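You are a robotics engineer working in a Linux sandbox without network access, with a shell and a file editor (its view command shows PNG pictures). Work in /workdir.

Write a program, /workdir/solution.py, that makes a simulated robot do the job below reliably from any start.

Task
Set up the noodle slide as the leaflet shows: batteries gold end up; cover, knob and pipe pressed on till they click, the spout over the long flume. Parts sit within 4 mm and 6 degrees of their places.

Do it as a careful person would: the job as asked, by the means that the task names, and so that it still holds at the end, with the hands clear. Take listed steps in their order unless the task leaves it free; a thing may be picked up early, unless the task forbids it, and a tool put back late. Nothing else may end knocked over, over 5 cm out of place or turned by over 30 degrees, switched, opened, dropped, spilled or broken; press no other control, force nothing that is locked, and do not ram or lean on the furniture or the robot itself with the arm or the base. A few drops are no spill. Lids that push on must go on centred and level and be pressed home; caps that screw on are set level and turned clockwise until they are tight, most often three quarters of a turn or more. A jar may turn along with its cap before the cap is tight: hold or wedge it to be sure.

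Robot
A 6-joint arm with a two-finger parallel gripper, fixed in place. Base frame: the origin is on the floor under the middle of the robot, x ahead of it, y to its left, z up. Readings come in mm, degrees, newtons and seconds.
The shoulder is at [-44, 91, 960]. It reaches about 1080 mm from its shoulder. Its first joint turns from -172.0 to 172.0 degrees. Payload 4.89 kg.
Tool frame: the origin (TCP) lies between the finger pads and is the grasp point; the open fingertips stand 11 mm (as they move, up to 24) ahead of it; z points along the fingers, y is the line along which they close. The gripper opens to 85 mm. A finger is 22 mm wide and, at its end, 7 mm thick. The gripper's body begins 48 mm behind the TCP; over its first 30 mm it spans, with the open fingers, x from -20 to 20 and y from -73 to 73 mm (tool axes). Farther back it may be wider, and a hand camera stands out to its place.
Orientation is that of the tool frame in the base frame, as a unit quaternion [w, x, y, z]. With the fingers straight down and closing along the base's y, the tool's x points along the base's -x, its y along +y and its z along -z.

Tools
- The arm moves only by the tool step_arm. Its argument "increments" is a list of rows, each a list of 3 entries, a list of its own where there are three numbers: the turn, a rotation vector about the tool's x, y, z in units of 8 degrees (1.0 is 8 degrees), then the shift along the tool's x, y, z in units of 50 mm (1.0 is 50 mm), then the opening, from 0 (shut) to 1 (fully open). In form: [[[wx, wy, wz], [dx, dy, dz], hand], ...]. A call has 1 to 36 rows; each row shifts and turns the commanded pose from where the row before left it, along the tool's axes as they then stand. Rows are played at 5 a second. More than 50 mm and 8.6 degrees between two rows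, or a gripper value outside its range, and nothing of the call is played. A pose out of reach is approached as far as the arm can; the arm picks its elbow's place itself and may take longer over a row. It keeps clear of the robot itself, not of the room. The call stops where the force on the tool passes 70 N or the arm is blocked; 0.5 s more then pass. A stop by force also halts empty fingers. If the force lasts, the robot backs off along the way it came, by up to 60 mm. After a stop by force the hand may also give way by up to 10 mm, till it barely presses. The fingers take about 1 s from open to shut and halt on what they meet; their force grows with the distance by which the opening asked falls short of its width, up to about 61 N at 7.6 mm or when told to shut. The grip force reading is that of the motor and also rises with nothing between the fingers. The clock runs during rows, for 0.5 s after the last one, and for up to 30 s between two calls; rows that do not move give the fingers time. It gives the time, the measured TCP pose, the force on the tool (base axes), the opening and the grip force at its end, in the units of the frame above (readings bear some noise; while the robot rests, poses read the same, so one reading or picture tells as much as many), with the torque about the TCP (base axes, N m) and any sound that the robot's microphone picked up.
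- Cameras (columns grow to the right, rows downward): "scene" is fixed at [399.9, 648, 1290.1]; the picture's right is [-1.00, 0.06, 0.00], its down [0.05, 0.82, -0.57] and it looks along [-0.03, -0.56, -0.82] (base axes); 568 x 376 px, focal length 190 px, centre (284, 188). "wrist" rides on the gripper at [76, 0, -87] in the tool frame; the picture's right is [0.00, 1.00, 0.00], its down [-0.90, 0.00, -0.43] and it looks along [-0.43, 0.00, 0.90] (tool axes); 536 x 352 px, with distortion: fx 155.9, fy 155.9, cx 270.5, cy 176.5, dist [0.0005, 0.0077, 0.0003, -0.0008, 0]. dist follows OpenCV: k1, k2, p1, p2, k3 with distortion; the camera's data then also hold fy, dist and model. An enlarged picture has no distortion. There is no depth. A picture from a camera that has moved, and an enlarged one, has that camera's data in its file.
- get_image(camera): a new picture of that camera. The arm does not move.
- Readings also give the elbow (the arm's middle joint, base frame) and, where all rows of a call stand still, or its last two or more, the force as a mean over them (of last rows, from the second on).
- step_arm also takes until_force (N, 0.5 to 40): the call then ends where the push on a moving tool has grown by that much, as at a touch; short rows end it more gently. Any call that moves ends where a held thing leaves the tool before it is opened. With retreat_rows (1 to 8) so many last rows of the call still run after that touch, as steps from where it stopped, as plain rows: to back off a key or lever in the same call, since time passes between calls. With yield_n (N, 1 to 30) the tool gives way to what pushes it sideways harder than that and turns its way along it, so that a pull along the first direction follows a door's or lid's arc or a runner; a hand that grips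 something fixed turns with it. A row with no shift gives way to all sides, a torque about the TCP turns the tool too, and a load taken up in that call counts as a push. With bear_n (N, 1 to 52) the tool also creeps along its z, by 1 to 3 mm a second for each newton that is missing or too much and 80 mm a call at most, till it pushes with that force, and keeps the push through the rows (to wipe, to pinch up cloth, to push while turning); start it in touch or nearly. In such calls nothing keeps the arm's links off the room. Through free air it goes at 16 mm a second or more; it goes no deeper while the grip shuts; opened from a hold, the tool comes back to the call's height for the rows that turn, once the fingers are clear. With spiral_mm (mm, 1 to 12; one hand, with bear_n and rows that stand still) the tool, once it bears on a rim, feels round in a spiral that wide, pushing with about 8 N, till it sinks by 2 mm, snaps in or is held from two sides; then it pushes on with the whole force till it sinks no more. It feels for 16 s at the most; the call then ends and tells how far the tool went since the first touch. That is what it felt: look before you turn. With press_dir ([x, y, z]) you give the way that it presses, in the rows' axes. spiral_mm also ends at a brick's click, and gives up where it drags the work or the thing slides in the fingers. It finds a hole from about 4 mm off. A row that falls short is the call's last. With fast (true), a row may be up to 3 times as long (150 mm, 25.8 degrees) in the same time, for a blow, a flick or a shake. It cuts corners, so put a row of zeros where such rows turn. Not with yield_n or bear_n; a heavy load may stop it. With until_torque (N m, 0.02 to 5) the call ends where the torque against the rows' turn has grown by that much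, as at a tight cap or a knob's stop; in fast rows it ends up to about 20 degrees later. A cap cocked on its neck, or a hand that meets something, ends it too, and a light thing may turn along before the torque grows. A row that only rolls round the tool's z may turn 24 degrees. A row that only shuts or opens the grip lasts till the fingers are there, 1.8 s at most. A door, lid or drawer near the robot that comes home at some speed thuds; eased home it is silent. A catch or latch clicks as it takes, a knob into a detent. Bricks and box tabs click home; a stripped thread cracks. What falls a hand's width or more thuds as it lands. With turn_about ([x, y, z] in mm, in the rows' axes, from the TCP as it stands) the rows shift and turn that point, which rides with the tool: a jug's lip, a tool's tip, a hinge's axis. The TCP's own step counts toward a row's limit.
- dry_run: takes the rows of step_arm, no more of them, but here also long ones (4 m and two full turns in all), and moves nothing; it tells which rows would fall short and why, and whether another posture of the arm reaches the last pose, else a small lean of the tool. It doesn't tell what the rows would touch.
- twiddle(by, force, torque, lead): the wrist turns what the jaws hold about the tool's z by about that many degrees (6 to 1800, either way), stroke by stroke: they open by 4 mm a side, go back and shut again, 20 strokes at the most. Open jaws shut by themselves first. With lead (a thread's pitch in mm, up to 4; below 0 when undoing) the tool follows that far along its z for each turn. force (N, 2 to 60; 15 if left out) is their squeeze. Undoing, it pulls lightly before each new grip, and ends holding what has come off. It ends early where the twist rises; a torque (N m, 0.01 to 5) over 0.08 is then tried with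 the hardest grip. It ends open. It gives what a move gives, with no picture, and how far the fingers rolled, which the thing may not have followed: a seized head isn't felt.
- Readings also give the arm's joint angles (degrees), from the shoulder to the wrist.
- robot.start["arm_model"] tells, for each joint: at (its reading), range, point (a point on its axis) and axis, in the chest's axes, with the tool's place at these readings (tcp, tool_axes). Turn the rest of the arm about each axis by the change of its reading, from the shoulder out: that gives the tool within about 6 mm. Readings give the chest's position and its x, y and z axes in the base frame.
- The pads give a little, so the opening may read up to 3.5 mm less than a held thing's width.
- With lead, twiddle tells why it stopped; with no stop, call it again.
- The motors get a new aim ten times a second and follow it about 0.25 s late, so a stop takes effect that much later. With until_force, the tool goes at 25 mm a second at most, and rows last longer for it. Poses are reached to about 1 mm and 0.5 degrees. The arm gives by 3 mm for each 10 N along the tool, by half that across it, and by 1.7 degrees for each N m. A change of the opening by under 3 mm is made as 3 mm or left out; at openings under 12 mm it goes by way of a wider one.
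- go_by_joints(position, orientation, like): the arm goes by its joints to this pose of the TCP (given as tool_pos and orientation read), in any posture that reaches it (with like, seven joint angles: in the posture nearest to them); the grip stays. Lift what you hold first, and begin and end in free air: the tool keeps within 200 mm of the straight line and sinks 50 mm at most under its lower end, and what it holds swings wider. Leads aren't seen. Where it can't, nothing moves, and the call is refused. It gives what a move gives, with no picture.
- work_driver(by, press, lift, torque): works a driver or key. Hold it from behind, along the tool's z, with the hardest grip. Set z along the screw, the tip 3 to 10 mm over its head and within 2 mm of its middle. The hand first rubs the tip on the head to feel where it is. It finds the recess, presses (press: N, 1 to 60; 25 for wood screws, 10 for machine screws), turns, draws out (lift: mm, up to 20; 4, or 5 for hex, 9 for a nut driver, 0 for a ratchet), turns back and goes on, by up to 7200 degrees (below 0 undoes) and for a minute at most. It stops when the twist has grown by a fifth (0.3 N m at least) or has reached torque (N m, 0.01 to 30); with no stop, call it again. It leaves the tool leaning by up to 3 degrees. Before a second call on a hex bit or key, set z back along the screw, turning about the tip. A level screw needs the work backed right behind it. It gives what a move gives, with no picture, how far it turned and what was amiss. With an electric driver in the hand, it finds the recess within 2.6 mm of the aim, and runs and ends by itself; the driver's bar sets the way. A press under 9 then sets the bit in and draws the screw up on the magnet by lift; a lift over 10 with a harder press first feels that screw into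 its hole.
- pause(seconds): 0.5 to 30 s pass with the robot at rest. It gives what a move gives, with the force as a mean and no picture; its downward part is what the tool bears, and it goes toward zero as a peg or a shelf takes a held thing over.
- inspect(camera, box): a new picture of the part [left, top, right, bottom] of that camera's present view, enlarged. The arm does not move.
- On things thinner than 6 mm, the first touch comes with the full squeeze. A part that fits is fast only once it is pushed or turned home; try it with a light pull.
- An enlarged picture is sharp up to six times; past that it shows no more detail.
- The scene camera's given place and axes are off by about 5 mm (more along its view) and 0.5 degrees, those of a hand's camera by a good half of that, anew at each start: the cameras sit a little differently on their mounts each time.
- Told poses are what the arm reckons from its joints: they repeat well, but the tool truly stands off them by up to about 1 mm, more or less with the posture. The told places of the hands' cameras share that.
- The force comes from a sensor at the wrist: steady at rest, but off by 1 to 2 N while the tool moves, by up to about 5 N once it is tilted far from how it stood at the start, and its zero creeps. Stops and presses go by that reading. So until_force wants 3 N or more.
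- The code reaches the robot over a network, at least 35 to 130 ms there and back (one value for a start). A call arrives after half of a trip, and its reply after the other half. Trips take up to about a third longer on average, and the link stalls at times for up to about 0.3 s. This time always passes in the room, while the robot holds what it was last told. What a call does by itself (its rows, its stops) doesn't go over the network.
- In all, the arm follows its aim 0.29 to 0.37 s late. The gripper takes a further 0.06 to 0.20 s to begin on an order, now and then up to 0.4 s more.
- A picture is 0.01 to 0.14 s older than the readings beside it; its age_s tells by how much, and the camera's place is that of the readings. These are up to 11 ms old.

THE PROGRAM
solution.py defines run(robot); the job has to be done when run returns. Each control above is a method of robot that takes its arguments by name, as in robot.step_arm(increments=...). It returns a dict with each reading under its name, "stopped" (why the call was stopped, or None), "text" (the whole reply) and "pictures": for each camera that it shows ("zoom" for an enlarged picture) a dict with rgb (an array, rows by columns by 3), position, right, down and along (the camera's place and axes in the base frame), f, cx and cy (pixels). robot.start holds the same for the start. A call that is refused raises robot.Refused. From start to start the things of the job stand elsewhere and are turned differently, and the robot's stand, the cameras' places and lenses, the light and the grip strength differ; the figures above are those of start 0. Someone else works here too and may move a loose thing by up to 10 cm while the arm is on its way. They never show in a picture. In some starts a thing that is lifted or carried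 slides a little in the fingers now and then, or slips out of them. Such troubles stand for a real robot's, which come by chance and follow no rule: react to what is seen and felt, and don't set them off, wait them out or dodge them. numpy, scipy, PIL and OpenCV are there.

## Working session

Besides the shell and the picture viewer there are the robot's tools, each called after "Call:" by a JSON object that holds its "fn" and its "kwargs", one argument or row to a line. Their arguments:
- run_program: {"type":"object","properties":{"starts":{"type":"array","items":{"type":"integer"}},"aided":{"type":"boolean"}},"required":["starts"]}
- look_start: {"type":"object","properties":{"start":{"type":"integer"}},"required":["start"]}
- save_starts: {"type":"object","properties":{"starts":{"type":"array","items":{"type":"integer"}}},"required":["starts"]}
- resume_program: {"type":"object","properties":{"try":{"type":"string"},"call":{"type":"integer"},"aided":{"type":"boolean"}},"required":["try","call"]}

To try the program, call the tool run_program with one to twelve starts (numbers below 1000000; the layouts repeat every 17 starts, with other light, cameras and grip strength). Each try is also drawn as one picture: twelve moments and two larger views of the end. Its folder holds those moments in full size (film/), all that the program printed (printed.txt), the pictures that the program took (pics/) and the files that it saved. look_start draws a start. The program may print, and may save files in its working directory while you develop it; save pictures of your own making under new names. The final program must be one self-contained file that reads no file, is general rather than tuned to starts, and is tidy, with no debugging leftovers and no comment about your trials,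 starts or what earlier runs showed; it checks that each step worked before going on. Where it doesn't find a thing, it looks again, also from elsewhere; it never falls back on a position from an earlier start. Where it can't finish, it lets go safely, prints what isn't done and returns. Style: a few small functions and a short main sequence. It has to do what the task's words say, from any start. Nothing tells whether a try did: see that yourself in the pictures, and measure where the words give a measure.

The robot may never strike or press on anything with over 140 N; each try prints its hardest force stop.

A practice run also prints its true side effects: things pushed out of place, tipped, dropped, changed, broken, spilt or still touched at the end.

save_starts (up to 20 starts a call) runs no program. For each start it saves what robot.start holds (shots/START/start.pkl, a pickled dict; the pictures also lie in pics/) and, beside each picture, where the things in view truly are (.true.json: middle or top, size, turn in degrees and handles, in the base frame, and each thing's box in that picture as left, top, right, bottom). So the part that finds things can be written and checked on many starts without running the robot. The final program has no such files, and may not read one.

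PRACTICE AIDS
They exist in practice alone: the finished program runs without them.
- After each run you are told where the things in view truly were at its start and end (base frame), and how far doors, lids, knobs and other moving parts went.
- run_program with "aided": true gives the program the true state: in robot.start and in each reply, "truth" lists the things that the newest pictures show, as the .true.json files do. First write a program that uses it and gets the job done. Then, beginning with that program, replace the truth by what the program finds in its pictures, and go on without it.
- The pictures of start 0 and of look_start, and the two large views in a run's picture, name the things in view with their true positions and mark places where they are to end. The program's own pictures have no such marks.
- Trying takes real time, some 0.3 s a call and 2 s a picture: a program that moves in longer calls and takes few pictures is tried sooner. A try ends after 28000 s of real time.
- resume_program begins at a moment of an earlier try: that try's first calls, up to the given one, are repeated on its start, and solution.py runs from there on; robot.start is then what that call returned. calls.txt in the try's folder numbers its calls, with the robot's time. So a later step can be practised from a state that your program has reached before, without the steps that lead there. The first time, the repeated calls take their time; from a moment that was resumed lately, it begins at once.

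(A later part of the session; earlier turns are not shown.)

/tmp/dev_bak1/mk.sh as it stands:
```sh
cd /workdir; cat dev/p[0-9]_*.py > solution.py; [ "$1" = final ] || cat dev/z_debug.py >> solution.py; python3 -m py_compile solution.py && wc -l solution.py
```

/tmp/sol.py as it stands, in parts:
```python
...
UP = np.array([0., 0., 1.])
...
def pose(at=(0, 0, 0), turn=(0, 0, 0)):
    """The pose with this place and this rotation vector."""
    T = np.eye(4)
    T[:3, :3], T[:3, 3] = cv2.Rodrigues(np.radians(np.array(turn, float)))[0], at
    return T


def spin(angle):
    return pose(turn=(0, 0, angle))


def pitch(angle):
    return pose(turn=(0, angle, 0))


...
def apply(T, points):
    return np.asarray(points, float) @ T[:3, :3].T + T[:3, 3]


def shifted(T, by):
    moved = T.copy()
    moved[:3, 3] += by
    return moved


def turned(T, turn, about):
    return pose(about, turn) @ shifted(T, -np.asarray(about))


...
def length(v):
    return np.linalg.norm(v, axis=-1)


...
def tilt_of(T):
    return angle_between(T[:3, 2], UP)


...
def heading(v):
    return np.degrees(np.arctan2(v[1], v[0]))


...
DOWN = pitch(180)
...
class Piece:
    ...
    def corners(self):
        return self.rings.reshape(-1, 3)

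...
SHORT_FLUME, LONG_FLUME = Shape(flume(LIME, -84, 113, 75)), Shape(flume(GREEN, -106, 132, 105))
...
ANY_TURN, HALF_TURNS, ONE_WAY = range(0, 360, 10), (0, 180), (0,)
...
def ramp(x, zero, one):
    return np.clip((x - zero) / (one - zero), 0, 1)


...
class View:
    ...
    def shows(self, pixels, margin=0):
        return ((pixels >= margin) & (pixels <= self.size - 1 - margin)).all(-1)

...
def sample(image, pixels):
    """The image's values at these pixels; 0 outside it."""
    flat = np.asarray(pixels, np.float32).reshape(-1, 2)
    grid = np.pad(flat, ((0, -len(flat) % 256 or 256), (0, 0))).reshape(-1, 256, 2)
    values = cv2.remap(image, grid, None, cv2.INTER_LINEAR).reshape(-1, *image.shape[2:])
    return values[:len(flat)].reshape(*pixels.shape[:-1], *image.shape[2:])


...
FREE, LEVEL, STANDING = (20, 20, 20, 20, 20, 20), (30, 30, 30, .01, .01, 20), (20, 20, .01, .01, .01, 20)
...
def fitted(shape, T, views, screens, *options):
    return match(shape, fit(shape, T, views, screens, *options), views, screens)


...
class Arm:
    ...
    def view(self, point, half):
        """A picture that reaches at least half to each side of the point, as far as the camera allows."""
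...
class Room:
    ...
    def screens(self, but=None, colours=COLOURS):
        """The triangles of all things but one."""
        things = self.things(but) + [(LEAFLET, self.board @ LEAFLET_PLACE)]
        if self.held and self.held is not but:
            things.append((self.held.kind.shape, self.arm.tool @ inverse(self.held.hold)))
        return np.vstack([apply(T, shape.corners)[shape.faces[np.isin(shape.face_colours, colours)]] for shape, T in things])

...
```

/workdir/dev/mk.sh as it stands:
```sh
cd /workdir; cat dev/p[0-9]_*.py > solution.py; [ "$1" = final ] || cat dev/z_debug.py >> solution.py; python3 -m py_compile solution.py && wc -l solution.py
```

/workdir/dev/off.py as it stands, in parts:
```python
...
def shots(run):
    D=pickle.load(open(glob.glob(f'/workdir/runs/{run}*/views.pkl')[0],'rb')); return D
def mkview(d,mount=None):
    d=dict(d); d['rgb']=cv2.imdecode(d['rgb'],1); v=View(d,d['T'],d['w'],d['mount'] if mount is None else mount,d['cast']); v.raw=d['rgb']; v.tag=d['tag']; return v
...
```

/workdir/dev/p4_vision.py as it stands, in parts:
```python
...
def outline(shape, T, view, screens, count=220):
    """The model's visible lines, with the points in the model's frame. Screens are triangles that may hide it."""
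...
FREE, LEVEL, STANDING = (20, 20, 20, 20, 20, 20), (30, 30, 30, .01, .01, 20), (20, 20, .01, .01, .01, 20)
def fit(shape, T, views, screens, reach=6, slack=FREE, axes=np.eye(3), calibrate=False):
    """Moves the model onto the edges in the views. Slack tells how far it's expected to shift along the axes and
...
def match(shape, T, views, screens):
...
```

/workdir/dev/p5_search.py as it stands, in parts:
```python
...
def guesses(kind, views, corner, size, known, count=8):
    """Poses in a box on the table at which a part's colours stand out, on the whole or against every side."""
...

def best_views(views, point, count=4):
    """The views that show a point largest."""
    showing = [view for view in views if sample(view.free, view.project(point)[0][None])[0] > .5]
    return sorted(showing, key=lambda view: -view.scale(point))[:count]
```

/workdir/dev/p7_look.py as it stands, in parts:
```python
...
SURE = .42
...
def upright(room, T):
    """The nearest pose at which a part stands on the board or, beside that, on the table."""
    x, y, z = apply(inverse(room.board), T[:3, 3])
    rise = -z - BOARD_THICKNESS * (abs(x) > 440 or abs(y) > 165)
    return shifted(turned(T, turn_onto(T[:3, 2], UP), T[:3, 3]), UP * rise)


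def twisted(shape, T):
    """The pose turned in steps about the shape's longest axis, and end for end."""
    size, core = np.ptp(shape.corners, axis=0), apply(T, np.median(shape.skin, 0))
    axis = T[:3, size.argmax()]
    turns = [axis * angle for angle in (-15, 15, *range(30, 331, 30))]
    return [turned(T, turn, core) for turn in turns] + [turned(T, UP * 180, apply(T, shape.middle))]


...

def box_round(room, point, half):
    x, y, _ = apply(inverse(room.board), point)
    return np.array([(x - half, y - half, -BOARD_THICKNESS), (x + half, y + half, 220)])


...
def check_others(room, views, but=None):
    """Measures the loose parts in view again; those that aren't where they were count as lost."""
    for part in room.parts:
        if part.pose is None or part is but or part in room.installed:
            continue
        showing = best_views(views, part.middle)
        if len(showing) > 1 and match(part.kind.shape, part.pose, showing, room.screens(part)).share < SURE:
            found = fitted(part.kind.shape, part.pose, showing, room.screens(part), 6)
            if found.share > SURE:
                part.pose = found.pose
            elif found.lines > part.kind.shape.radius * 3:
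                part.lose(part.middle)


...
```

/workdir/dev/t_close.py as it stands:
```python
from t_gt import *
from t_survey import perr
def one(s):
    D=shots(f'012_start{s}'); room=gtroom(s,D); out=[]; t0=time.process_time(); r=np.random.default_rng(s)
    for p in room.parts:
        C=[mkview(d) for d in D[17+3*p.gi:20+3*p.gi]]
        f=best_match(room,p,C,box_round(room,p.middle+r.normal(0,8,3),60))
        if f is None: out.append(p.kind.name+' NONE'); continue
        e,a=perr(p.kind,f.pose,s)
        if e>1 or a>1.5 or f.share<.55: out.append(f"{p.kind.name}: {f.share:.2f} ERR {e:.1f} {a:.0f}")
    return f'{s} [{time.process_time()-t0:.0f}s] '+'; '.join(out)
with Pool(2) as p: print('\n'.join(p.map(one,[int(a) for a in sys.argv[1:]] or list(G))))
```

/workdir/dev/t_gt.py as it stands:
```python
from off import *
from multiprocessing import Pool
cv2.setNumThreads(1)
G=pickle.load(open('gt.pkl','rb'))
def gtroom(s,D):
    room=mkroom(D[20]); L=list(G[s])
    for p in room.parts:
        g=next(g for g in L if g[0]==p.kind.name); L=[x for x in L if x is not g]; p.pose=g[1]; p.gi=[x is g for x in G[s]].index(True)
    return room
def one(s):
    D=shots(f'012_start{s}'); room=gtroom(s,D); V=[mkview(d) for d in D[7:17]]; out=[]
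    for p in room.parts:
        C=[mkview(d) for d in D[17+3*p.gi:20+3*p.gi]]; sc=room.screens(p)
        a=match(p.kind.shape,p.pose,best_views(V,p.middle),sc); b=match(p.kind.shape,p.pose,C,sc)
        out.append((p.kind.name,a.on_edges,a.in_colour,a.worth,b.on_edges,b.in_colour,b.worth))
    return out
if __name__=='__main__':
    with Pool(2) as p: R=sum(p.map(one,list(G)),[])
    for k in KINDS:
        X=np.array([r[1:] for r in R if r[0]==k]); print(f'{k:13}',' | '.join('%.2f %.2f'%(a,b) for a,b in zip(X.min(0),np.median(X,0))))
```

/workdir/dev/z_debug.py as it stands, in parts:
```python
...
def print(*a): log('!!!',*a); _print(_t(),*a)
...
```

View /workdir/v.png

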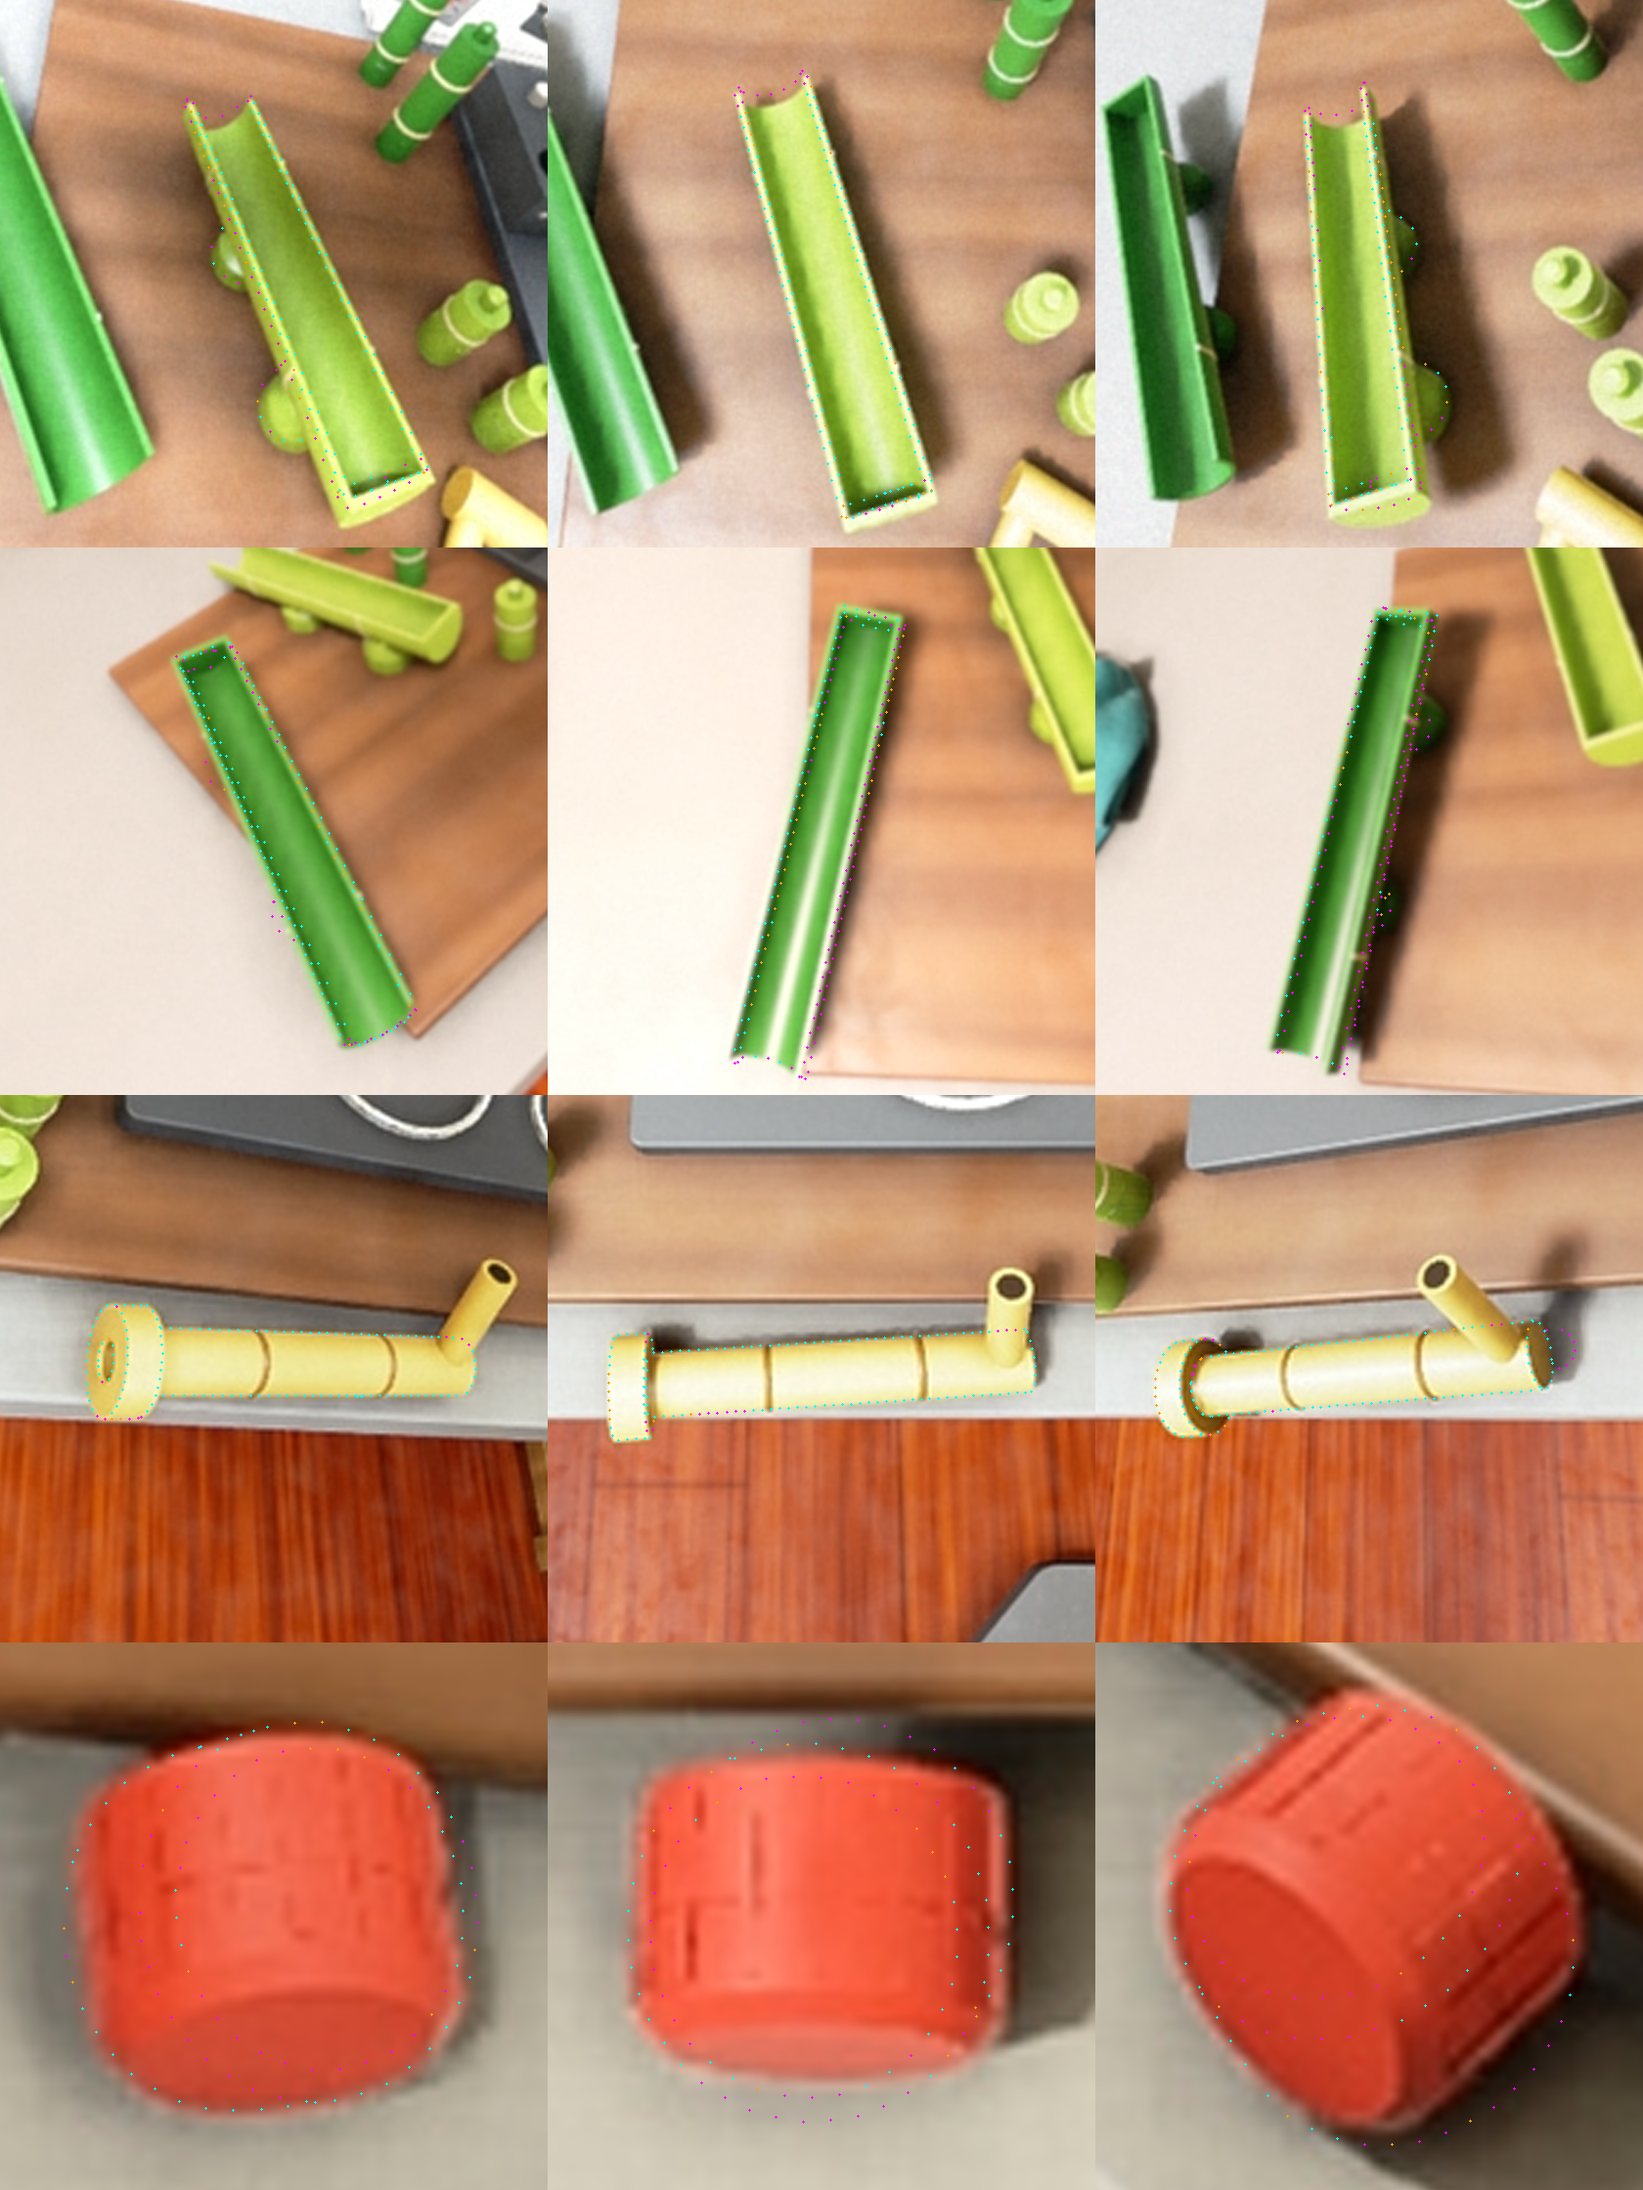

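```bash
cd /workdir/dev; cat > t_bias.py <<'E'
from off import *
import off
from t_gt import gtroom,G
from multiprocessing import Pool
def mk(gam):
    def nearest_edges(view, lines, pixels, reach):
        steps = np.arange(-int(reach) - 3, int(reach) + 3.1, .5)
        probes = pixels[:, None] + steps[:, None] * lines.normals[:, None]
        aside = (lines.normals[:, ::-1] * (1.5, -1.5))[:, None]
        profile = sum(sample(view.rgb, probes + k * aside) for k in (-1, 0, 1)) / 3
        if gam==0: slope = length(profile[:, 2:] - profile[:, :-2]) / (profile[:, 1:-1].max(2) + 60) * 200
        else:
            top=ndimage.maximum_filter1d(profile.max(2),25,axis=1,mode='nearest').mean(1)[:,None]+1
            lin=(profile/top[...,None])**gam*top[...,None]/gam**.5
            slope = length(lin[:, 2:] - lin[:, :-2]) / (top + 60) * 230
        own = np.zeros(probes.shape[:2])
        for colour in np.unique(lines.colours):
            own[lines.colours == colour] = sample(view.colours[colour], probes[lines.colours == colour])
        before, peak, after = slope[:, 2:-4], slope[:, 3:-3], slope[:, 4:-2]
        within, beyond = own[:, :-8], own[:, 8:]
        suits = (.1 + .9 * within) * np.where(lines.is_border[:, None], 1 - .6 * beyond, .6)
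        sure = ramp(peak, 1.5, 8) * (peak >= before) * (peak >= after) * view.shows(probes[:, 4:-4], 2)
        best = np.argmax(sure * suits * peak ** .25 * np.exp(-(steps[4:-4] / reach) ** 2), 1)
        row = np.arange(len(pixels))
        a, b, c = before[row, best], peak[row, best], after[row, best]
        offset = steps[4:-4][best] + np.clip((a - c) / np.minimum(a - 2 * b + c, -1e-6), -1, 1) / 4
        return offset, sure[row, best] * (.2 + .8 * within[row, best])
    return nearest_edges
def one(s):
    D=shots(f'012_start{s}'); room=gtroom(s,D); out={}
    CC={p:[mkview(d) for d in D[17+3*p.gi:20+3*p.gi]] for p in room.parts}
    for gam in (0,1,1.6,2.2):
        off.nearest_edges=mk(gam); E=[]
        for p in room.parts:
            if tilt_of(p.pose)>1 or 'flume' in p.kind.name: continue
            f=fitted(p.kind.shape,p.pose,CC[p],room.screens(p),3,FREE); E.append([*(apply(f.pose,p.kind.shape.middle)-p.middle),tilt_of(f.pose),f.on_edges])
        E=np.array(E); out[gam]='z %5.2f±%.2f xy %.2f t %.1f e %.2f'%(E[:,2].mean(),E[:,2].std(),length(E[:,:2]).mean(),E[:,3].mean(),E[:,4].mean())
    return f'{s} '+' | '.join(out.values())
with Pool(2) as p: print('\n'.join(p.map(one,list(G))))
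E
export OMP_NUM_THREADS=1 OPENBLAS_NUM_THREADS=1; time python3 t_bias.py
```

```text
17 z  0.34±0.25 xy 0.17 t 0.5 e 0.81 | z  0.30±0.21 xy 0.15 t 0.4 e 0.81 | z  0.27±0.19 xy 0.14 t 0.4 e 0.81 | z  0.20±0.21 xy 0.14 t 0.4 e 0.80
18 z  0.64±0.35 xy 0.23 t 0.4 e 0.79 | z  0.59±0.29 xy 0.19 t 0.3 e 0.79 | z  0.52±0.23 xy 0.25 t 0.5 e 0.79 | z  0.49±0.22 xy 0.25 t 0.6 e 0.78
19 z  1.65±0.91 xy 0.69 t 0.8 e 0.75 | z  1.63±0.86 xy 0.71 t 0.6 e 0.77 | z  1.59±0.83 xy 0.72 t 0.5 e 0.77 | z  1.54±0.79 xy 0.73 t 0.6 e 0.75
20 z -0.16±0.61 xy 0.19 t 0.5 e 0.81 | z -0.21±0.58 xy 0.22 t 0.5 e 0.82 | z -0.19±0.57 xy 0.24 t 0.4 e 0.83 | z -0.21±0.57 xy 0.26 t 0.5 e 0.82
21 z  0.75±0.33 xy 0.34 t 1.0 e 0.72 | z  0.60±0.26 xy 0.26 t 0.6 e 0.75 | z  0.56±0.28 xy 0.23 t 0.6 e 0.75 | z  0.47±0.34 xy 0.27 t 0.6 e 0.75
22 z  0.53±0.18 xy 0.21 t 0.5 e 0.79 | z  0.48±0.15 xy 0.21 t 0.3 e 0.79 | z  0.45±0.13 xy 0.18 t 0.3 e 0.79 | z  0.42±0.12 xy 0.18 t 0.2 e 0.78
23 z  0.67±0.40 xy 0.21 t 0.4 e 0.80 | z  0.61±0.41 xy 0.21 t 0.4 e 0.81 | z  0.55±0.42 xy 0.19 t 0.3 e 0.80 | z  0.45±0.42 xy 0.21 t 0.4 e 0.79
24 z  0.10±0.30 xy 0.18 t 0.4 e 0.80 | z  0.06±0.30 xy 0.16 t 0.4 e 0.81 | z  0.02±0.32 xy 0.16 t 0.4 e 0.80 | z -0.03±0.35 xy 0.17 t 0.4 e 0.79
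25 z  1.12±0.41 xy 0.41 t 0.5 e 0.78 | z  1.05±0.42 xy 0.41 t 0.4 e 0.79 | z  0.98±0.46 xy 0.39 t 0.4 e 0.78 | z  0.94±0.49 xy 0.41 t 0.4 e 0.77
26 z  1.24±0.65 xy 0.44 t 0.7 e 0.75 | z  1.21±0.64 xy 0.43 t 0.5 e 0.76 | z  1.14±0.64 xy 0.43 t 0.4 e 0.76 | z  1.02±0.62 xy 0.42 t 0.5 e 0.74
27 z  0.32±0.31 xy 0.22 t 0.5 e 0.81 | z  0.25±0.26 xy 0.23 t 0.5 e 0.81 | z  0.18±0.23 xy 0.24 t 0.5 e 0.80 | z  0.13±0.25 xy 0.25 t 0.5 e 0.79
31 z -0.29±0.36 xy 0.23 t 0.6 e 0.79 | z -0.32±0.32 xy 0.18 t 0.5 e 0.80 | z -0.35±0.29 xy 0.16 t 0.4 e 0.79 | z -0.39±0.31 xy 0.13 t 0.4 e 0.78
real	0m27.379s
user	0m51.255s
sys	0m1.425s
```

```bash
cd /workdir/dev; python3 - <<'E'
p=open('p4_vision.py').read()
p=p.replace("/ (profile[:, 1:-1].max(2) + 60) * 200","/ (profile.max((1, 2))[:, None] + 60) * 230")
open('p4_vision.py','w').write(p)
p=open('p5_search.py').read()
p=p.replace('''def best_views(''','''def look_alikes(kind, T):
    """Other poses at which a part shows much the same outline."""
    shape, middle = kind.shape, apply(T, kind.shape.middle)
    if kind.spins == ANY_TURN:
        lies = [spin(heading(T[:3, 2]) + turn) @ pitch(90) for turn in range(0, 360, 30)] + [DOWN]
        return [pose(middle) @ lie @ pose(-shape.middle) for lie in lies]
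    axis, core = T[:3, np.ptp(shape.corners, axis=0).argmax()], apply(T, shape.pieces[0].corners.mean(0))
    return [*(turned(T, axis * angle, core) for angle in range(30, 360, 30)), turned(T, UP * 180, middle),
            shifted(T, axis * 4.5), shifted(T, axis * -4.5)]


def best_views(''')
open('p5_search.py','w').write(p)
p=open('p7_look.py').read()
a=p.index('def twisted'); b=p.index('def box_round')
p=p[:a]+'''def is_standing(room, T):
    return tilt_of(T) < 4 and abs(upright(room, T)[2, 3] - T[2, 3]) < 4.5


def settled(room, part, T, views, screens, reach):
    """The match near a pose, at which the part can rest: standing if it nearly does, a flume on both its feet."""
    shape, views = part.kind.shape, best_views(views, apply(T, part.kind.shape.middle))
    if shape in (SHORT_FLUME, LONG_FLUME) and tilt_of(T) < 35:
        T = turned(T, T[:3, 0] * -heading(T[2, 2:0:-1]), apply(T, UP * 48))
        T = fit(shape, T, views, screens, reach, (20, 20, 20, .01, 20, 20), T[:3, :3])
    else:
        T = fit(shape, T, views, screens, reach)
    if is_standing(room, T):
        return fitted(shape, upright(room, T), views, screens, 3, STANDING)
    return match(shape, T, views, screens)


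def best_match(room, part, views, box, expected=()):
    """The best match for a part within a box of the board's frame, or None. Standing upright is likeliest."""
    kind, screens = part.kind, room.screens(part)

    def worth(found):
        return found.worth + .05 * found.lines * is_standing(room, found.pose)

    known = room.screens(part, kind.colours)
    starts = [*expected, *guesses(kind, views, room.board @ pose(box[0]), box[1] - box[0], known)]
    starts += [fit(kind.shape, upright(room, T), best_views(views, T[:3, 3]), screens, 10, STANDING)
               for T in starts if tilt_of(T) < 10]
    best = max((settled(room, part, T, views, screens, 8) for T in starts), key=worth, default=None)
    for _ in range(3):
        if best is None or kind.spins == ANY_TURN and is_standing(room, best.pose):
            break
        rival = max((settled(room, part, T, views, screens, 5) for T in look_alikes(kind, best.pose)), key=worth)
        if worth(rival) < worth(best) + .01 * best.lines:
            break
        best = rival
    return best if best and best.share > SURE else None


'''+p[b:]
open('p7_look.py','w').write(p)
E
export OMP_NUM_THREADS=1 OPENBLAS_NUM_THREADS=1; time python3 t_close.py;  time python3 t_survey.py
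```

```text
17 [43s] pipe: 0.92 ERR 0.3 2
18 [42s] 
19 [44s] pipe: 0.86 ERR 1.9 2; cup: 0.63 ERR 3.1 5; cup: 0.69 ERR 2.8 4
20 [38s] long flume: 0.73 ERR 1.0 3; pipe: 0.94 ERR 0.5 3
21 [40s] long flume: 0.51 ERR 0.8 0; pipe: 0.89 ERR 1.3 3
22 [38s] long flume: 0.66 ERR 2.7 1; knob: 0.95 ERR 0.5 2
23 [40s] 
24 [40s] pipe: 0.93 ERR 0.4 2
25 [43s] long flume: 0.58 ERR 2.4 0; cup: 0.64 ERR 2.2 4
26 [39s] basin: 0.54 ERR 0.3 0; long flume: 0.64 ERR 1.8 0; cup: 0.61 ERR 2.6 5
27 [42s] 
31 [41s] pipe: 0.92 ERR 0.6 2; cup: 0.86 ERR 0.4 2
17 [47s] 
18 [48s] 
19 [47s] pipe: 0.84 ERR 1.9 4; short pillar: 0.72 ERR 1.5 0; short pillar: 0.69 ERR 1.5 0
20 [48s] long flume: 0.67 ERR 1.2 3; pipe: 0.93 ERR 1.1 2
21 [46s] basin: 0.57 ERR 1.6 0; long flume: 0.50 ERR 1.5 0; pipe: 0.86 ERR 1.8 4
22 [48s] long flume: 0.61 ERR 1.7 1; knob: 0.87 ERR 0.9 2
23 [49s] cup: 0.49 ERR 9.4 14
24 [49s] pipe: 0.88 ERR 0.6 3
25 [61s] 
26 [52s] long flume: 0.66 ERR 2.0 0; short flume: 0.61 ERR 1.7 0; pipe: 0.73 ERR 2.2 4
27 [50s] 
31 [49s] pipe: 0.90 ERR 2.3 7; cup: 0.87 ERR 2.6 2
real	4m9.646s
user	8m10.635s
sys	0m0.322s

real	5m3.006s
user	9m55.549s
sys	0m1.255s
```

```bash
cd /workdir/dev; python3 - <<'E'
p=open('p7_look.py').read()
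p=p.replace('''def is_standing(room, T):
    return tilt_of(T) < 4 and abs''','''def is_standing(room, shape, T):
    return tilt_of(T) < 400 / shape.radius and abs''')
p=p.replace("if is_standing(room, T):","if is_standing(room, shape, T):").replace("is_standing(room, found.pose)","is_standing(room, kind.shape, found.pose)").replace("is_standing(room, best.pose)","is_standing(room, kind.shape, best.pose)")
p=p.replace("""            found = fitted(part.kind.shape, part.pose, showing, room.screens(part), 6)
""","""            found = settled(room, part, part.pose, showing, room.screens(part), 6)
""")
open('p7_look.py','w').write(p)
E
cd ..; sh dev/mk.sh
```

```text
1541 solution.py
```

Call:
{"fn": "run_program", "kwargs": {
  "starts": [28]
}}

```text
start 28: the program ran to its end; ended at 1211 s after 501 calls; force stops 0; side effects: none; picture: runs/013_start28/film.png
truly, at the start (base frame, mm): noodle slide base middle [585.0, 200.0, 776.0], turned -90.0 degrees; pump battery middle [435.0, -90.0, 767.0], turned -112.0 degrees; dipping cup middle [697.0, -22.0, 765.0], turned -12.0 degrees; tall pillar middle [713.0, 422.0, 800.0], turned -90.0 degrees; short pillar middle [702.0, 551.0, 771.0], turned -88.0 degrees; pump battery middle [428.0, 150.0, 767.0], turned -87.0 degrees; dipping cup middle [545.0, -52.0, 765.0], turned 53.0 degrees; tall pillar middle [651.0, 422.0, 800.0], turned -90.0 degrees; short pillar middle [527.0, 422.0, 771.0], turned -90.0 degrees; noodle basin middle [694.0, -157.0, 766.0], turned -96.0 degrees; noodle strainer middle [540.0, -168.0, 760.0], turned -90.0 degrees; short flume middle [543.0, 527.0, 770.0], turned -174.0 degrees; long flume middle [585.0, 632.0, 772.0], turned -164.0 degrees; battery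 cover middle [454.0, -27.0, 755.0], turned -159.0 degrees; flow knob middle [424.0, -144.0, 751.0], turned -145.0 degrees; spout pipe middle [460.0, 440.0, 817.0], turned 90.0 degrees
truly, at the end (base frame, mm): noodle slide base middle [586.0, 200.0, 776.0], turned -90.0 degrees; dipping cup middle [513.0, 70.0, 781.0], turned -35.0 degrees; tall pillar middle [660.0, 156.0, 816.0], turned -117.0 degrees; short pillar middle [648.0, 92.0, 787.0], turned -122.0 degrees; dipping cup middle [513.0, 140.0, 781.0], turned 105.0 degrees; tall pillar middle [660.0, 261.0, 816.0], turned -109.0 degrees; short pillar middle [606.0, 155.0, 787.0], turned -118.0 degrees; noodle basin middle [540.0, 241.0, 782.0], turned -59.0 degrees; noodle strainer middle [541.0, 240.0, 802.0], turned -51.0 degrees; short flume middle [620.0, 134.0, 834.0], turned 124.0 degrees; long flume middle [661.0, 195.0, 893.0], turned -90.0 degrees; battery cover middle [611.0, 334.0, 811.0], turned 90.0 degrees; flow knob middle [586.0, 60.0, 767.0], turned -113.0 degrees; spout pipe middle [663.0, 328.0, 873.0], turned -90.0 degrees; pastry board middle [585.0, 200.0, 736.0], turned -90.0 degrees; noodle slide leaflet middle [865.0, 200.0, 863.0], turned -90.0 degrees
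1211 The noodle slide is set up.
cpu 230, 164 pictures
```

```bash
cd /workdir; cat runs/013_start28/log.txt | cut -c1-190; ls runs/013_start28
```

```text
  24 c14 calibrate (([584.7, 201.6, 743.4], 'yaw -90.0 tilt 0.0'), array([ 1.5,  0.4, -7.8])) [2s v0]
  63 c34 best_match ('basin', (np.float64(0.7), [694.5, -155.7, 767.4], 'yaw -84.9 tilt 0.0')) [2s v17]
  63 c34 best_match ('strainer', (np.float64(0.93), [540.2, -166.6, 761.4], 'yaw -91.4 tilt 0.0')) [3s v17]
  63 c34 best_match ('long flume', (np.float64(0.65), [584.5, 633.7, 773.0], 'yaw -163.8 tilt 0.0')) [6s v17]
  63 c34 best_match ('short flume', (np.float64(0.79), [541.4, 527.7, 771.8], 'yaw -173.9 tilt 0.0')) [7s v17]
  63 c34 best_match ('pipe', (np.float64(0.87), [458.9, 441.1, 818.4], 'yaw 89.9 tilt 0.0')) [8s v17]
  63 c34 best_match ('tall pillar', (np.float64(0.8), [712.8, 423.8, 801.4], 'yaw -83.1 tilt 0.0')) [4s v17]
  63 c34 best_match ('tall pillar', (np.float64(0.76), [650.6, 423.7, 801.4], 'yaw -93.1 tilt 0.0')) [3s v17]
  63 c34 best_match ('short pillar', (np.float64(0.85), [701.6, 552.9, 772.9], 'yaw -82.8 tilt 0.0')) [4s v17]
  63 c34 best_match ('short pillar', (np.float64(0.82), [526.3, 422.4, 772.9], 'yaw -95.7 tilt 0.0')) [3s v17]
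  63 c34 best_match ('battery', (np.float64(0.75), [434.9, -88.2, 767.3], 'yaw 168.3 tilt 0.0')) [4s v17]
  63 c34 best_match ('battery', (np.float64(0.72), [427.6, 152.0, 767.3], 'yaw 86.0 tilt 0.0')) [3s v17]
  63 c34 best_match ('cup', (np.float64(0.73), [697.1, -20.6, 766.4], 'yaw 60.7 tilt 0.0')) [3s v17]
  63 c34 best_match ('cup', (np.float64(0.71), [545.2, -50.4, 766.4], 'yaw 26.8 tilt 0.0')) [3s v17]
  63 c34 best_match ('knob', (np.float64(0.94), [423.8, -142.4, 752.4], 'yaw -25.0 tilt 0.0')) [3s v17]
  63 c34 best_match ('cover', (np.float64(0.89), [453.9, -25.3, 756.2], 'yaw -159.3 tilt 0.0')) [7s v17]
 105 c40 best_match ('battery', (np.float64(0.79), [427.9, 151.4, 767.3], 'yaw -106.0 tilt 0.0')) [3s v20]
 105 c40 locate ('battery', 'share 0.79', [271.9, 0.0]) [3s v17]
 123 c46 pick ('battery', 'share 0.85', 'lean 0 slant 0 roll -1 w 25.9', None) [4s v20]
 130 c48 measure_hold (np.True_, 'share 0.89', [0.2, -1.1, 0.1], [-0.2, -0.1, 0.0]) [0s v21]
 130 c49 check_base (np.True_, 'share 0.98', ([584.5, 201.6, 743.5], 'yaw -89.9 tilt 0.0')) [0s v23]
 140 c51 lower (np.True_, np.int64(30), [0.2, 0.7, 0.3], 'lean 1') [0s v23]
 155 c59 check_base (np.True_, 'share 0.86', ([584.6, 201.6, 743.7], 'yaw -89.9 tilt 0.0')) [0s v26]
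 155 c59 locate ('battery', 'share 0.83', [0.9, 0.8]) [0s v23]
 166 c65 best_match ('battery', (np.float64(0.8), [435.3, -88.2, 767.3], 'yaw -52.0 tilt 0.0')) [3s v29]
 166 c65 locate ('battery', 'share 0.79', [445.1, 0.0]) [3s v26]
 186 c71 pick ('battery', 'share 0.82', 'lean 0 slant 0 roll -2 w 25.5', None) [3s v29]
 194 c73 measure_hold (np.True_, 'share 0.87', [0.4, -1.7, 0.1], [-0.1, 0.1, 0.0]) [0s v30]
 194 c74 check_base (np.True_, 'share 0.91', ([583.4, 201.8, 743.6], 'yaw -90.2 tilt 0.0')) [0s v32]
 204 c76 lower (np.True_, np.int64(30), [-0.4, 0.4, 0.5], 'lean 1') [0s v32]
 220 c84 check_base (np.True_, 'share 0.90', ([584.4, 201.6, 743.7], 'yaw -89.9 tilt 0.0')) [0s v35]
 220 c84 locate ('battery', 'share 0.84', [0.7, 0.6]) [1s v32]
 233 c91 best_match ('cover', (np.float64(0.95), [453.9, -25.2, 756.2], 'yaw -159.2 tilt 0.0')) [5s v38]
 233 c91 locate ('cover', 'share 0.95', [397.3, 69.3]) [5s v35]
 251 c97 pick ('cover', 'share 1.00', 'lean 0 slant 1 roll -44 w 35.9', None) [0s v38]
 256 c99 measure_hold (np.True_, 'share 0.80', [0.3, -0.6, -0.8], [-0.1, 1.6, -0.1]) [0s v39]
 256 c100 check_base (np.True_, 'share 0.88', ([583.1, 201.6, 743.7], 'yaw -90.1 tilt 0.0')) [0s v41]
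 271 c103    heard snap F [-0.9, 0.2, 1.3]
 271 c103    stop stopped in row 3: it sank and bears again, or is held from two sides; the commanded pose is now the measured one [0.6, -1.7, -19.0]
 271 c103 lower (np.True_, np.int64(20), [1.2, -1.9, -0.8], 'lean 1') [0s v41]
 288 c111 check_base (np.True_, 'share 0.90', ([584.4, 201.4, 743.9], 'yaw -90.0 tilt 0.0')) [0s v44]
 288 c111 locate ('cover', 'share 0.97', [0.3, 0.3]) [0s v41]
 300 c117 best_match ('knob', (np.float64(0.94), [424.3, -142.1, 752.4], 'yaw -91.1 tilt 0.0')) [2s v47]
 300 c117 locate ('knob', 'share 0.94', [259.5, 0.0]) [3s v44]
 321 c123 pick ('knob', 'share 0.85', 'lean 0 slant 0 roll -0 w 25.5', None) [6s v47]
 328 c125 measure_hold (np.True_, 'share 0.86', [-0.3, -1.0, 0.3], [-0.1, 0.4, -0.0]) [0s v48]
 328 c126 check_base (np.True_, 'share 0.87', ([584.8, 202.1, 743.9], 'yaw -90.0 tilt 0.0')) [0s v50]
 337 c128 lower (np.True_, np.int64(10), [-0.4, -0.2, 1.5], 'lean 1') [0s v50]
 351 c136 check_base (np.True_, 'share 0.82', ([584.7, 201.9, 743.8], 'yaw -90.0 tilt 0.0')) [0s v53]
 351 c136 locate ('knob', 'share 0.95', [1.3, 0.4]) [0s v50]
 378 c157    heard snap F [-3.0, 1.0, 32.1]
 382 c159 press_home ('knob', True) [0s v53]
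 393 c165 check_base (np.True_, 'share 0.83', ([584.8, 202.0, 743.8], 'yaw -90.0 tilt 0.0')) [0s v56]
 393 c165 locate ('knob', 'share 0.94', [0.2, 0.6]) [0s v53]
 406 c171 best_match ('basin', (np.float64(0.6), [694.3, -155.1, 767.4], 'yaw -96.5 tilt 0.0')) [3s v59]
 406 c171 locate ('basin', 'share 0.60', [426.4, 0.0]) [3s v56]
 424 c177 pick ('basin', 'share 0.62', 'lean 0 slant 0 roll -4 w 1.9', None) [3s v59]
 433 c180 measure_hold (np.True_, 'share 0.26', [0.4, -0.1, -1.1], [0.0, 0.8, 0.0]) [1s v60]
 433 c181 check_base (np.True_, 'share 0.93', ([584.6, 201.3, 743.7], 'yaw -90.0 tilt 0.0')) [0s v62]
 440 c183 lower (np.True_, np.int64(4), [1.0, 0.2, -0.9], 'lean 1') [0s v62]
 454 c191 check_base (np.True_, 'share 0.90', ([584.9, 201.4, 743.6], 'yaw -90.0 tilt 0.0')) [0s v65]
 454 c191 locate ('basin', 'share 0.45', [1.0, 3.0]) [0s v62]
 465 c197 best_match ('strainer', (np.float64(0.93), [540.4, -166.4, 761.4], 'yaw -89.4 tilt 0.0')) [3s v68]
 465 c197 locate ('strainer', 'share 0.93', [409.9, 0.0]) [3s v65]
 482 c203 pick ('strainer', 'share 0.87', 'lean 0 slant 0 roll -6 w 15.9', None) [1s v68]
 489 c206 measure_hold (np.True_, 'share 0.90', [0.1, -0.6, 1.1], [0.1, 0.2, -0.0]) [0s v69]
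 489 c207 check_base (np.True_, 'share 0.89', ([584.9, 201.1, 743.5], 'yaw -90.0 tilt 0.0')) [0s v71]
 496 c209 lower (np.True_, np.int64(25), [-0.1, 0.4, 0.9], 'lean 0') [0s v71]
 511 c217 check_base (np.True_, 'share 0.91', ([584.8, 201.3, 743.5], 'yaw -90.0 tilt 0.0')) [0s v74]
 511 c217 locate ('strainer', 'share 0.94', [0.7, 0.2]) [0s v71]
 523 c223 best_match ('short pillar', (np.float64(0.89), [526.5, 423.6, 772.9], 'yaw -92.1 tilt 0.0')) [3s v77]
 523 c223 locate ('short pillar', 'share 0.88', [280.1, 0.0]) [4s v74]
 545 c229 pick ('short pillar', 'share 0.82', 'lean 0 slant 0 roll 2 w 23.7', None) [7s v77]
 551 c231 measure_hold (np.True_, 'share 0.92', [-0.3, -0.9, 0.5], [-0.2, -0.0, 0.0]) [0s v78]
 551 c232 check_base (np.True_, 'share 0.88', ([584.9, 202.0, 743.6], 'yaw -90.0 tilt 0.0')) [0s v80]
 559 c234 lower (np.True_, np.int64(17), [0.1, 0.4, 0.4], 'lean 0') [0s v80]
 573 c242 check_base (np.True_, 'share 0.88', ([584.5, 201.6, 743.4], 'yaw -89.9 tilt 0.0')) [0s v83]
 573 c242 locate ('short pillar', 'share 0.94', [0.7, 0.0]) [0s v80]
 588 c249 best_match ('short pillar', (np.float64(0.87), [701.4, 552.8, 772.9], 'yaw -87.6 tilt 0.0')) [3s v86]
 588 c249 locate ('short pillar', 'share 0.87', [463.0, 0.0]) [3s v83]
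 607 c255 pick ('short pillar', 'share 0.80', 'lean 0 slant 0 roll -1 w 23.7', None) [3s v86]
 614 c257 measure_hold (np.True_, 'share 0.91', [-0.7, -1.3, 0.9], [-0.2, 0.1, -0.0]) [0s v87]
 614 c258 check_base (np.True_, 'share 0.92', ([584.4, 202.5, 743.4], 'yaw -90.0 tilt 0.0')) [0s v89]
 628 c261    stop stopped in row 3: it sank and bears again, or is held from two sides; the commanded pose is now the measured one [0.8, 0.9, 0.1]
 628 c261 lower (np.True_, np.int64(17), [1.2, 0.0, 0.8], 'lean 1') [0s v89]
 642 c269 check_base (np.True_, 'share 0.84', ([584.6, 202.5, 743.3], 'yaw -89.9 tilt 0.0')) [0s v92]
 642 c269 locate ('short pillar', 'share 0.94', [0.7, 0.1]) [0s v89]
 655 c275 best_match ('tall pillar', (np.float64(0.76), [650.6, 423.7, 801.4], 'yaw -93.2 tilt 0.0')) [3s v95]
 655 c275 locate ('tall pillar', 'share 0.75', [162.1, 0.0]) [3s v92]
 674 c281 pick ('tall pillar', 'share 0.61', 'lean 0 slant 0 roll -2 w 24.1', None) [2s v95]
 678 c283 measure_hold (np.True_, 'share 0.83', [-0.1, -1.0, 0.5], [-0.4, -0.2, -0.0]) [0s v96]
 678 c284 check_base (np.True_, 'share 0.93', ([584.7, 202.8, 743.3], 'yaw -90.1 tilt 0.0')) [0s v98]
 700 c287 lower (np.True_, np.int64(17), [1.3, -0.2, 0.8], 'lean 2') [0s v98]
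 717 c296 check_base (np.True_, 'share 0.89', ([584.7, 202.2, 743.3], 'yaw -90.0 tilt 0.0')) [0s v101]
 717 c296 locate ('tall pillar', 'share 0.86', [0.7, 0.1]) [0s v98]
 731 c302 best_match ('tall pillar', (np.float64(0.8), [712.7, 423.8, 801.4], 'yaw -77.2 tilt 0.0')) [3s v104]
 731 c302 locate ('tall pillar', 'share 0.79', [272.3, 0.0]) [3s v101]
 747 c308 pick ('tall pillar', 'share 0.66', 'lean 0 slant 0 roll 0 w 24.1', None) [1s v104]
 753 c310 measure_hold (np.True_, 'share 0.83', [0.8, -1.4, -0.8], [-0.6, -0.4, 0.0]) [0s v105]
 753 c311 check_base (np.True_, 'share 0.81', ([584.6, 202.9, 743.3], 'yaw -90.1 tilt 0.0')) [0s v107]
 777 c314 lower (np.True_, np.int64(17), [3.0, -1.3, -0.9], 'lean 0') [0s v107]
 793 c323 check_base (np.True_, 'share 0.88', ([584.7, 202.7, 743.3], 'yaw -90.0 tilt 0.0')) [0s v110]
 793 c323 locate ('tall pillar', 'share 0.88', [0.8, 0.2]) [0s v107]
 807 c329 best_match ('short flume', (np.float64(0.77), [542.0, 527.8, 771.8], 'yaw -174.0 tilt 0.0')) [5s v113]
 807 c329 locate ('short flume', 'share 0.77', [414.9, 62.4]) [6s v110]
 826 c335 pick ('short flume', 'share 0.87', 'lean 0 slant 0 roll 32 w 38.1', None) [1s v113]
 833 c338 measure_hold (np.True_, 'share 0.85', [-0.4, -0.5, 0.9], [-0.1, -0.5, -0.3]) [0s v114]
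 833 c339 check_base (np.True_, 'share 0.91', ([585.3, 201.7, 743.3], 'yaw -89.8 tilt 0.0')) [0s v116]
 838 c341 lower (np.True_, np.int64(11), [0.2, 0.2, 1.0], 'lean 1') [0s v116]
 854 c349 check_base (np.True_, 'share 0.87', ([585.1, 202.1, 743.1], 'yaw -89.9 tilt 0.0')) [0s v119]
 854 c349 locate ('short flume', 'share 0.80', [1.8, 1.0]) [0s v116]
 868 c355 best_match ('long flume', (np.float64(0.67), [582.1, 632.7, 773.0], 'yaw -163.8 tilt 0.0')) [6s v122]
 868 c355 locate ('long flume', 'share 0.67', [448.0, 73.9]) [6s v119]
 887 c361 pick ('long flume', 'share 0.91', 'lean 1 slant 1 roll 25 w 38.1', None) [0s v122]
 893 c363 measure_hold (np.True_, 'share 0.97', [3.7, -0.6, 0.6], [-0.1, -0.1, -0.4]) [0s v123]
 893 c364 check_base (np.True_, 'share 0.85', ([584.0, 201.4, 743.1], 'yaw -90.1 tilt 0.0')) [0s v125]
 898 c366 lower (np.True_, np.int64(11), [0.0, -0.0, 0.5], 'lean 1') [0s v125]
 915 c374 check_base (np.True_, 'share 0.89', ([584.8, 201.7, 743.2], 'yaw -89.9 tilt 0.0')) [0s v128]
 915 c374 locate ('long flume', 'share 0.82', [0.9, 1.6]) [0s v125]
 929 c381 best_match ('pipe', (np.float64(0.88), [459.4, 441.1, 818.4], 'yaw 89.9 tilt 0.0')) [7s v131]
 929 c381 locate ('pipe', 'share 0.88', [224.3, 179.8]) [7s v128]
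 953 c387 pick ('pipe', 'share 0.67', 'lean 0 slant 0 roll -77 w 21.8', None) [1s v131]
 964 c390 measure_hold (np.True_, 'share 0.92', [-0.5, -0.5, 1.3], [-0.3, 0.2, 0.0]) [0s v132]
 964 c391 check_base (np.True_, 'share 0.84', ([585.4, 200.9, 743.2], 'yaw -89.9 tilt 0.0')) [0s v134]
 986 c394 lower (np.True_, np.int64(12), [0.2, 0.5, 2.5], 'lean 0') [0s v134]
1004 c403 check_base (np.True_, 'share 0.86', ([584.7, 202.0, 743.3], 'yaw -90.0 tilt 0.0')) [0s v137]
1004 c403 locate ('pipe', 'share 0.93', [1.9, 5.4]) [0s v134]
1020 c409 pick ('pipe', 'share 0.92', 'lean 0 slant 0 roll -57 w 21.8', None) [2s v137]
1023 c411 measure_hold (np.True_, 'share 0.89', [-0.3, -0.3, 0.3], [-0.3, 0.3, -0.2]) [0s v138]
1023 c412 check_base (np.True_, 'share 0.85', ([584.7, 201.9, 743.3], 'yaw -89.7 tilt 0.0')) [0s v140]
1028 c414 lower (np.True_, np.int64(12), [0.4, 0.1, 2.1], 'lean 0') [0s v140]
1045 c422 check_base (np.True_, 'share 0.83', ([584.8, 201.8, 743.4], 'yaw -89.9 tilt 0.0')) [0s v143]
1045 c422 locate ('pipe', 'share 0.93', [2.0, 0.3]) [0s v140]
1072 c442    heard snap F [-2.3, 1.3, 30.2]
1077 c445 press_home ('pipe', True) [0s v143]
1089 c451 check_base (np.True_, 'share 0.88', ([584.8, 201.9, 743.5], 'yaw -90.0 tilt 0.0')) [0s v146]
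1089 c451 locate ('pipe', 'share 0.93', [0.7, 0.1]) [0s v143]
1100 c457 best_match ('cup', (np.float64(0.74), [545.0, -50.0, 766.4], 'yaw 17.6 tilt 0.0')) [3s v149]
1100 c457 locate ('cup', 'share 0.73', [195.2, 0.0]) [3s v146]
1120 c463 pick ('cup', 'share 0.52', 'lean 0 slant 0 roll 1 w 53.6', None) [5s v149]
1129 c465 measure_hold (np.True_, 'share 0.77', [1.2, -0.6, -1.3], [-0.1, -0.9, 0.0]) [0s v150]
1129 c466 check_base (np.True_, 'share 0.93', ([585.3, 202.6, 743.5], 'yaw -89.9 tilt 0.0')) [0s v152]
1137 c468 lower (np.True_, np.int64(4), [0.3, -0.0, -1.1], 'lean 1') [0s v152]
1152 c476 check_base (np.True_, 'share 0.87', ([585.5, 202.1, 743.4], 'yaw -89.9 tilt 0.0')) [0s v155]
1152 c476 locate ('cup', 'share 0.75', [1.6, 1.3]) [0s v152]
1166 c482 best_match ('cup', (np.float64(0.71), [697.1, -19.8, 766.4], 'yaw 13.2 tilt 0.0')) [3s v158]
1166 c482 locate ('cup', 'share 0.70', [204.9, 0.0]) [3s v155]
1184 c488 pick ('cup', 'share 0.52', 'lean 0 slant 0 roll 2 w 55.5', None) [4s v158]
1190 c490 measure_hold (np.True_, 'share 0.87', [0.3, -0.9, -0.7], [-0.1, -0.9, -0.0]) [0s v159]
1190 c491 check_base (np.True_, 'share 0.78', ([586.0, 202.0, 743.4], 'yaw -90.0 tilt 0.0')) [0s v161]
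1196 c493 lower (np.True_, np.int64(4), [0.3, 0.1, -1.0], 'lean 1') [0s v161]
1211 c501 check_base (np.True_, 'share 0.79', ([585.5, 202.2, 743.4], 'yaw -89.9 tilt 0.0')) [0s v164]
1211 c501 locate ('cup', 'share 0.75', [2.3, 1.8]) [0s v161]
1211 c501 !!! The noodle slide is set up.
calls.txt
film
film.png
log.txt
pics
printed.txt
solution.py
views.pkl
```

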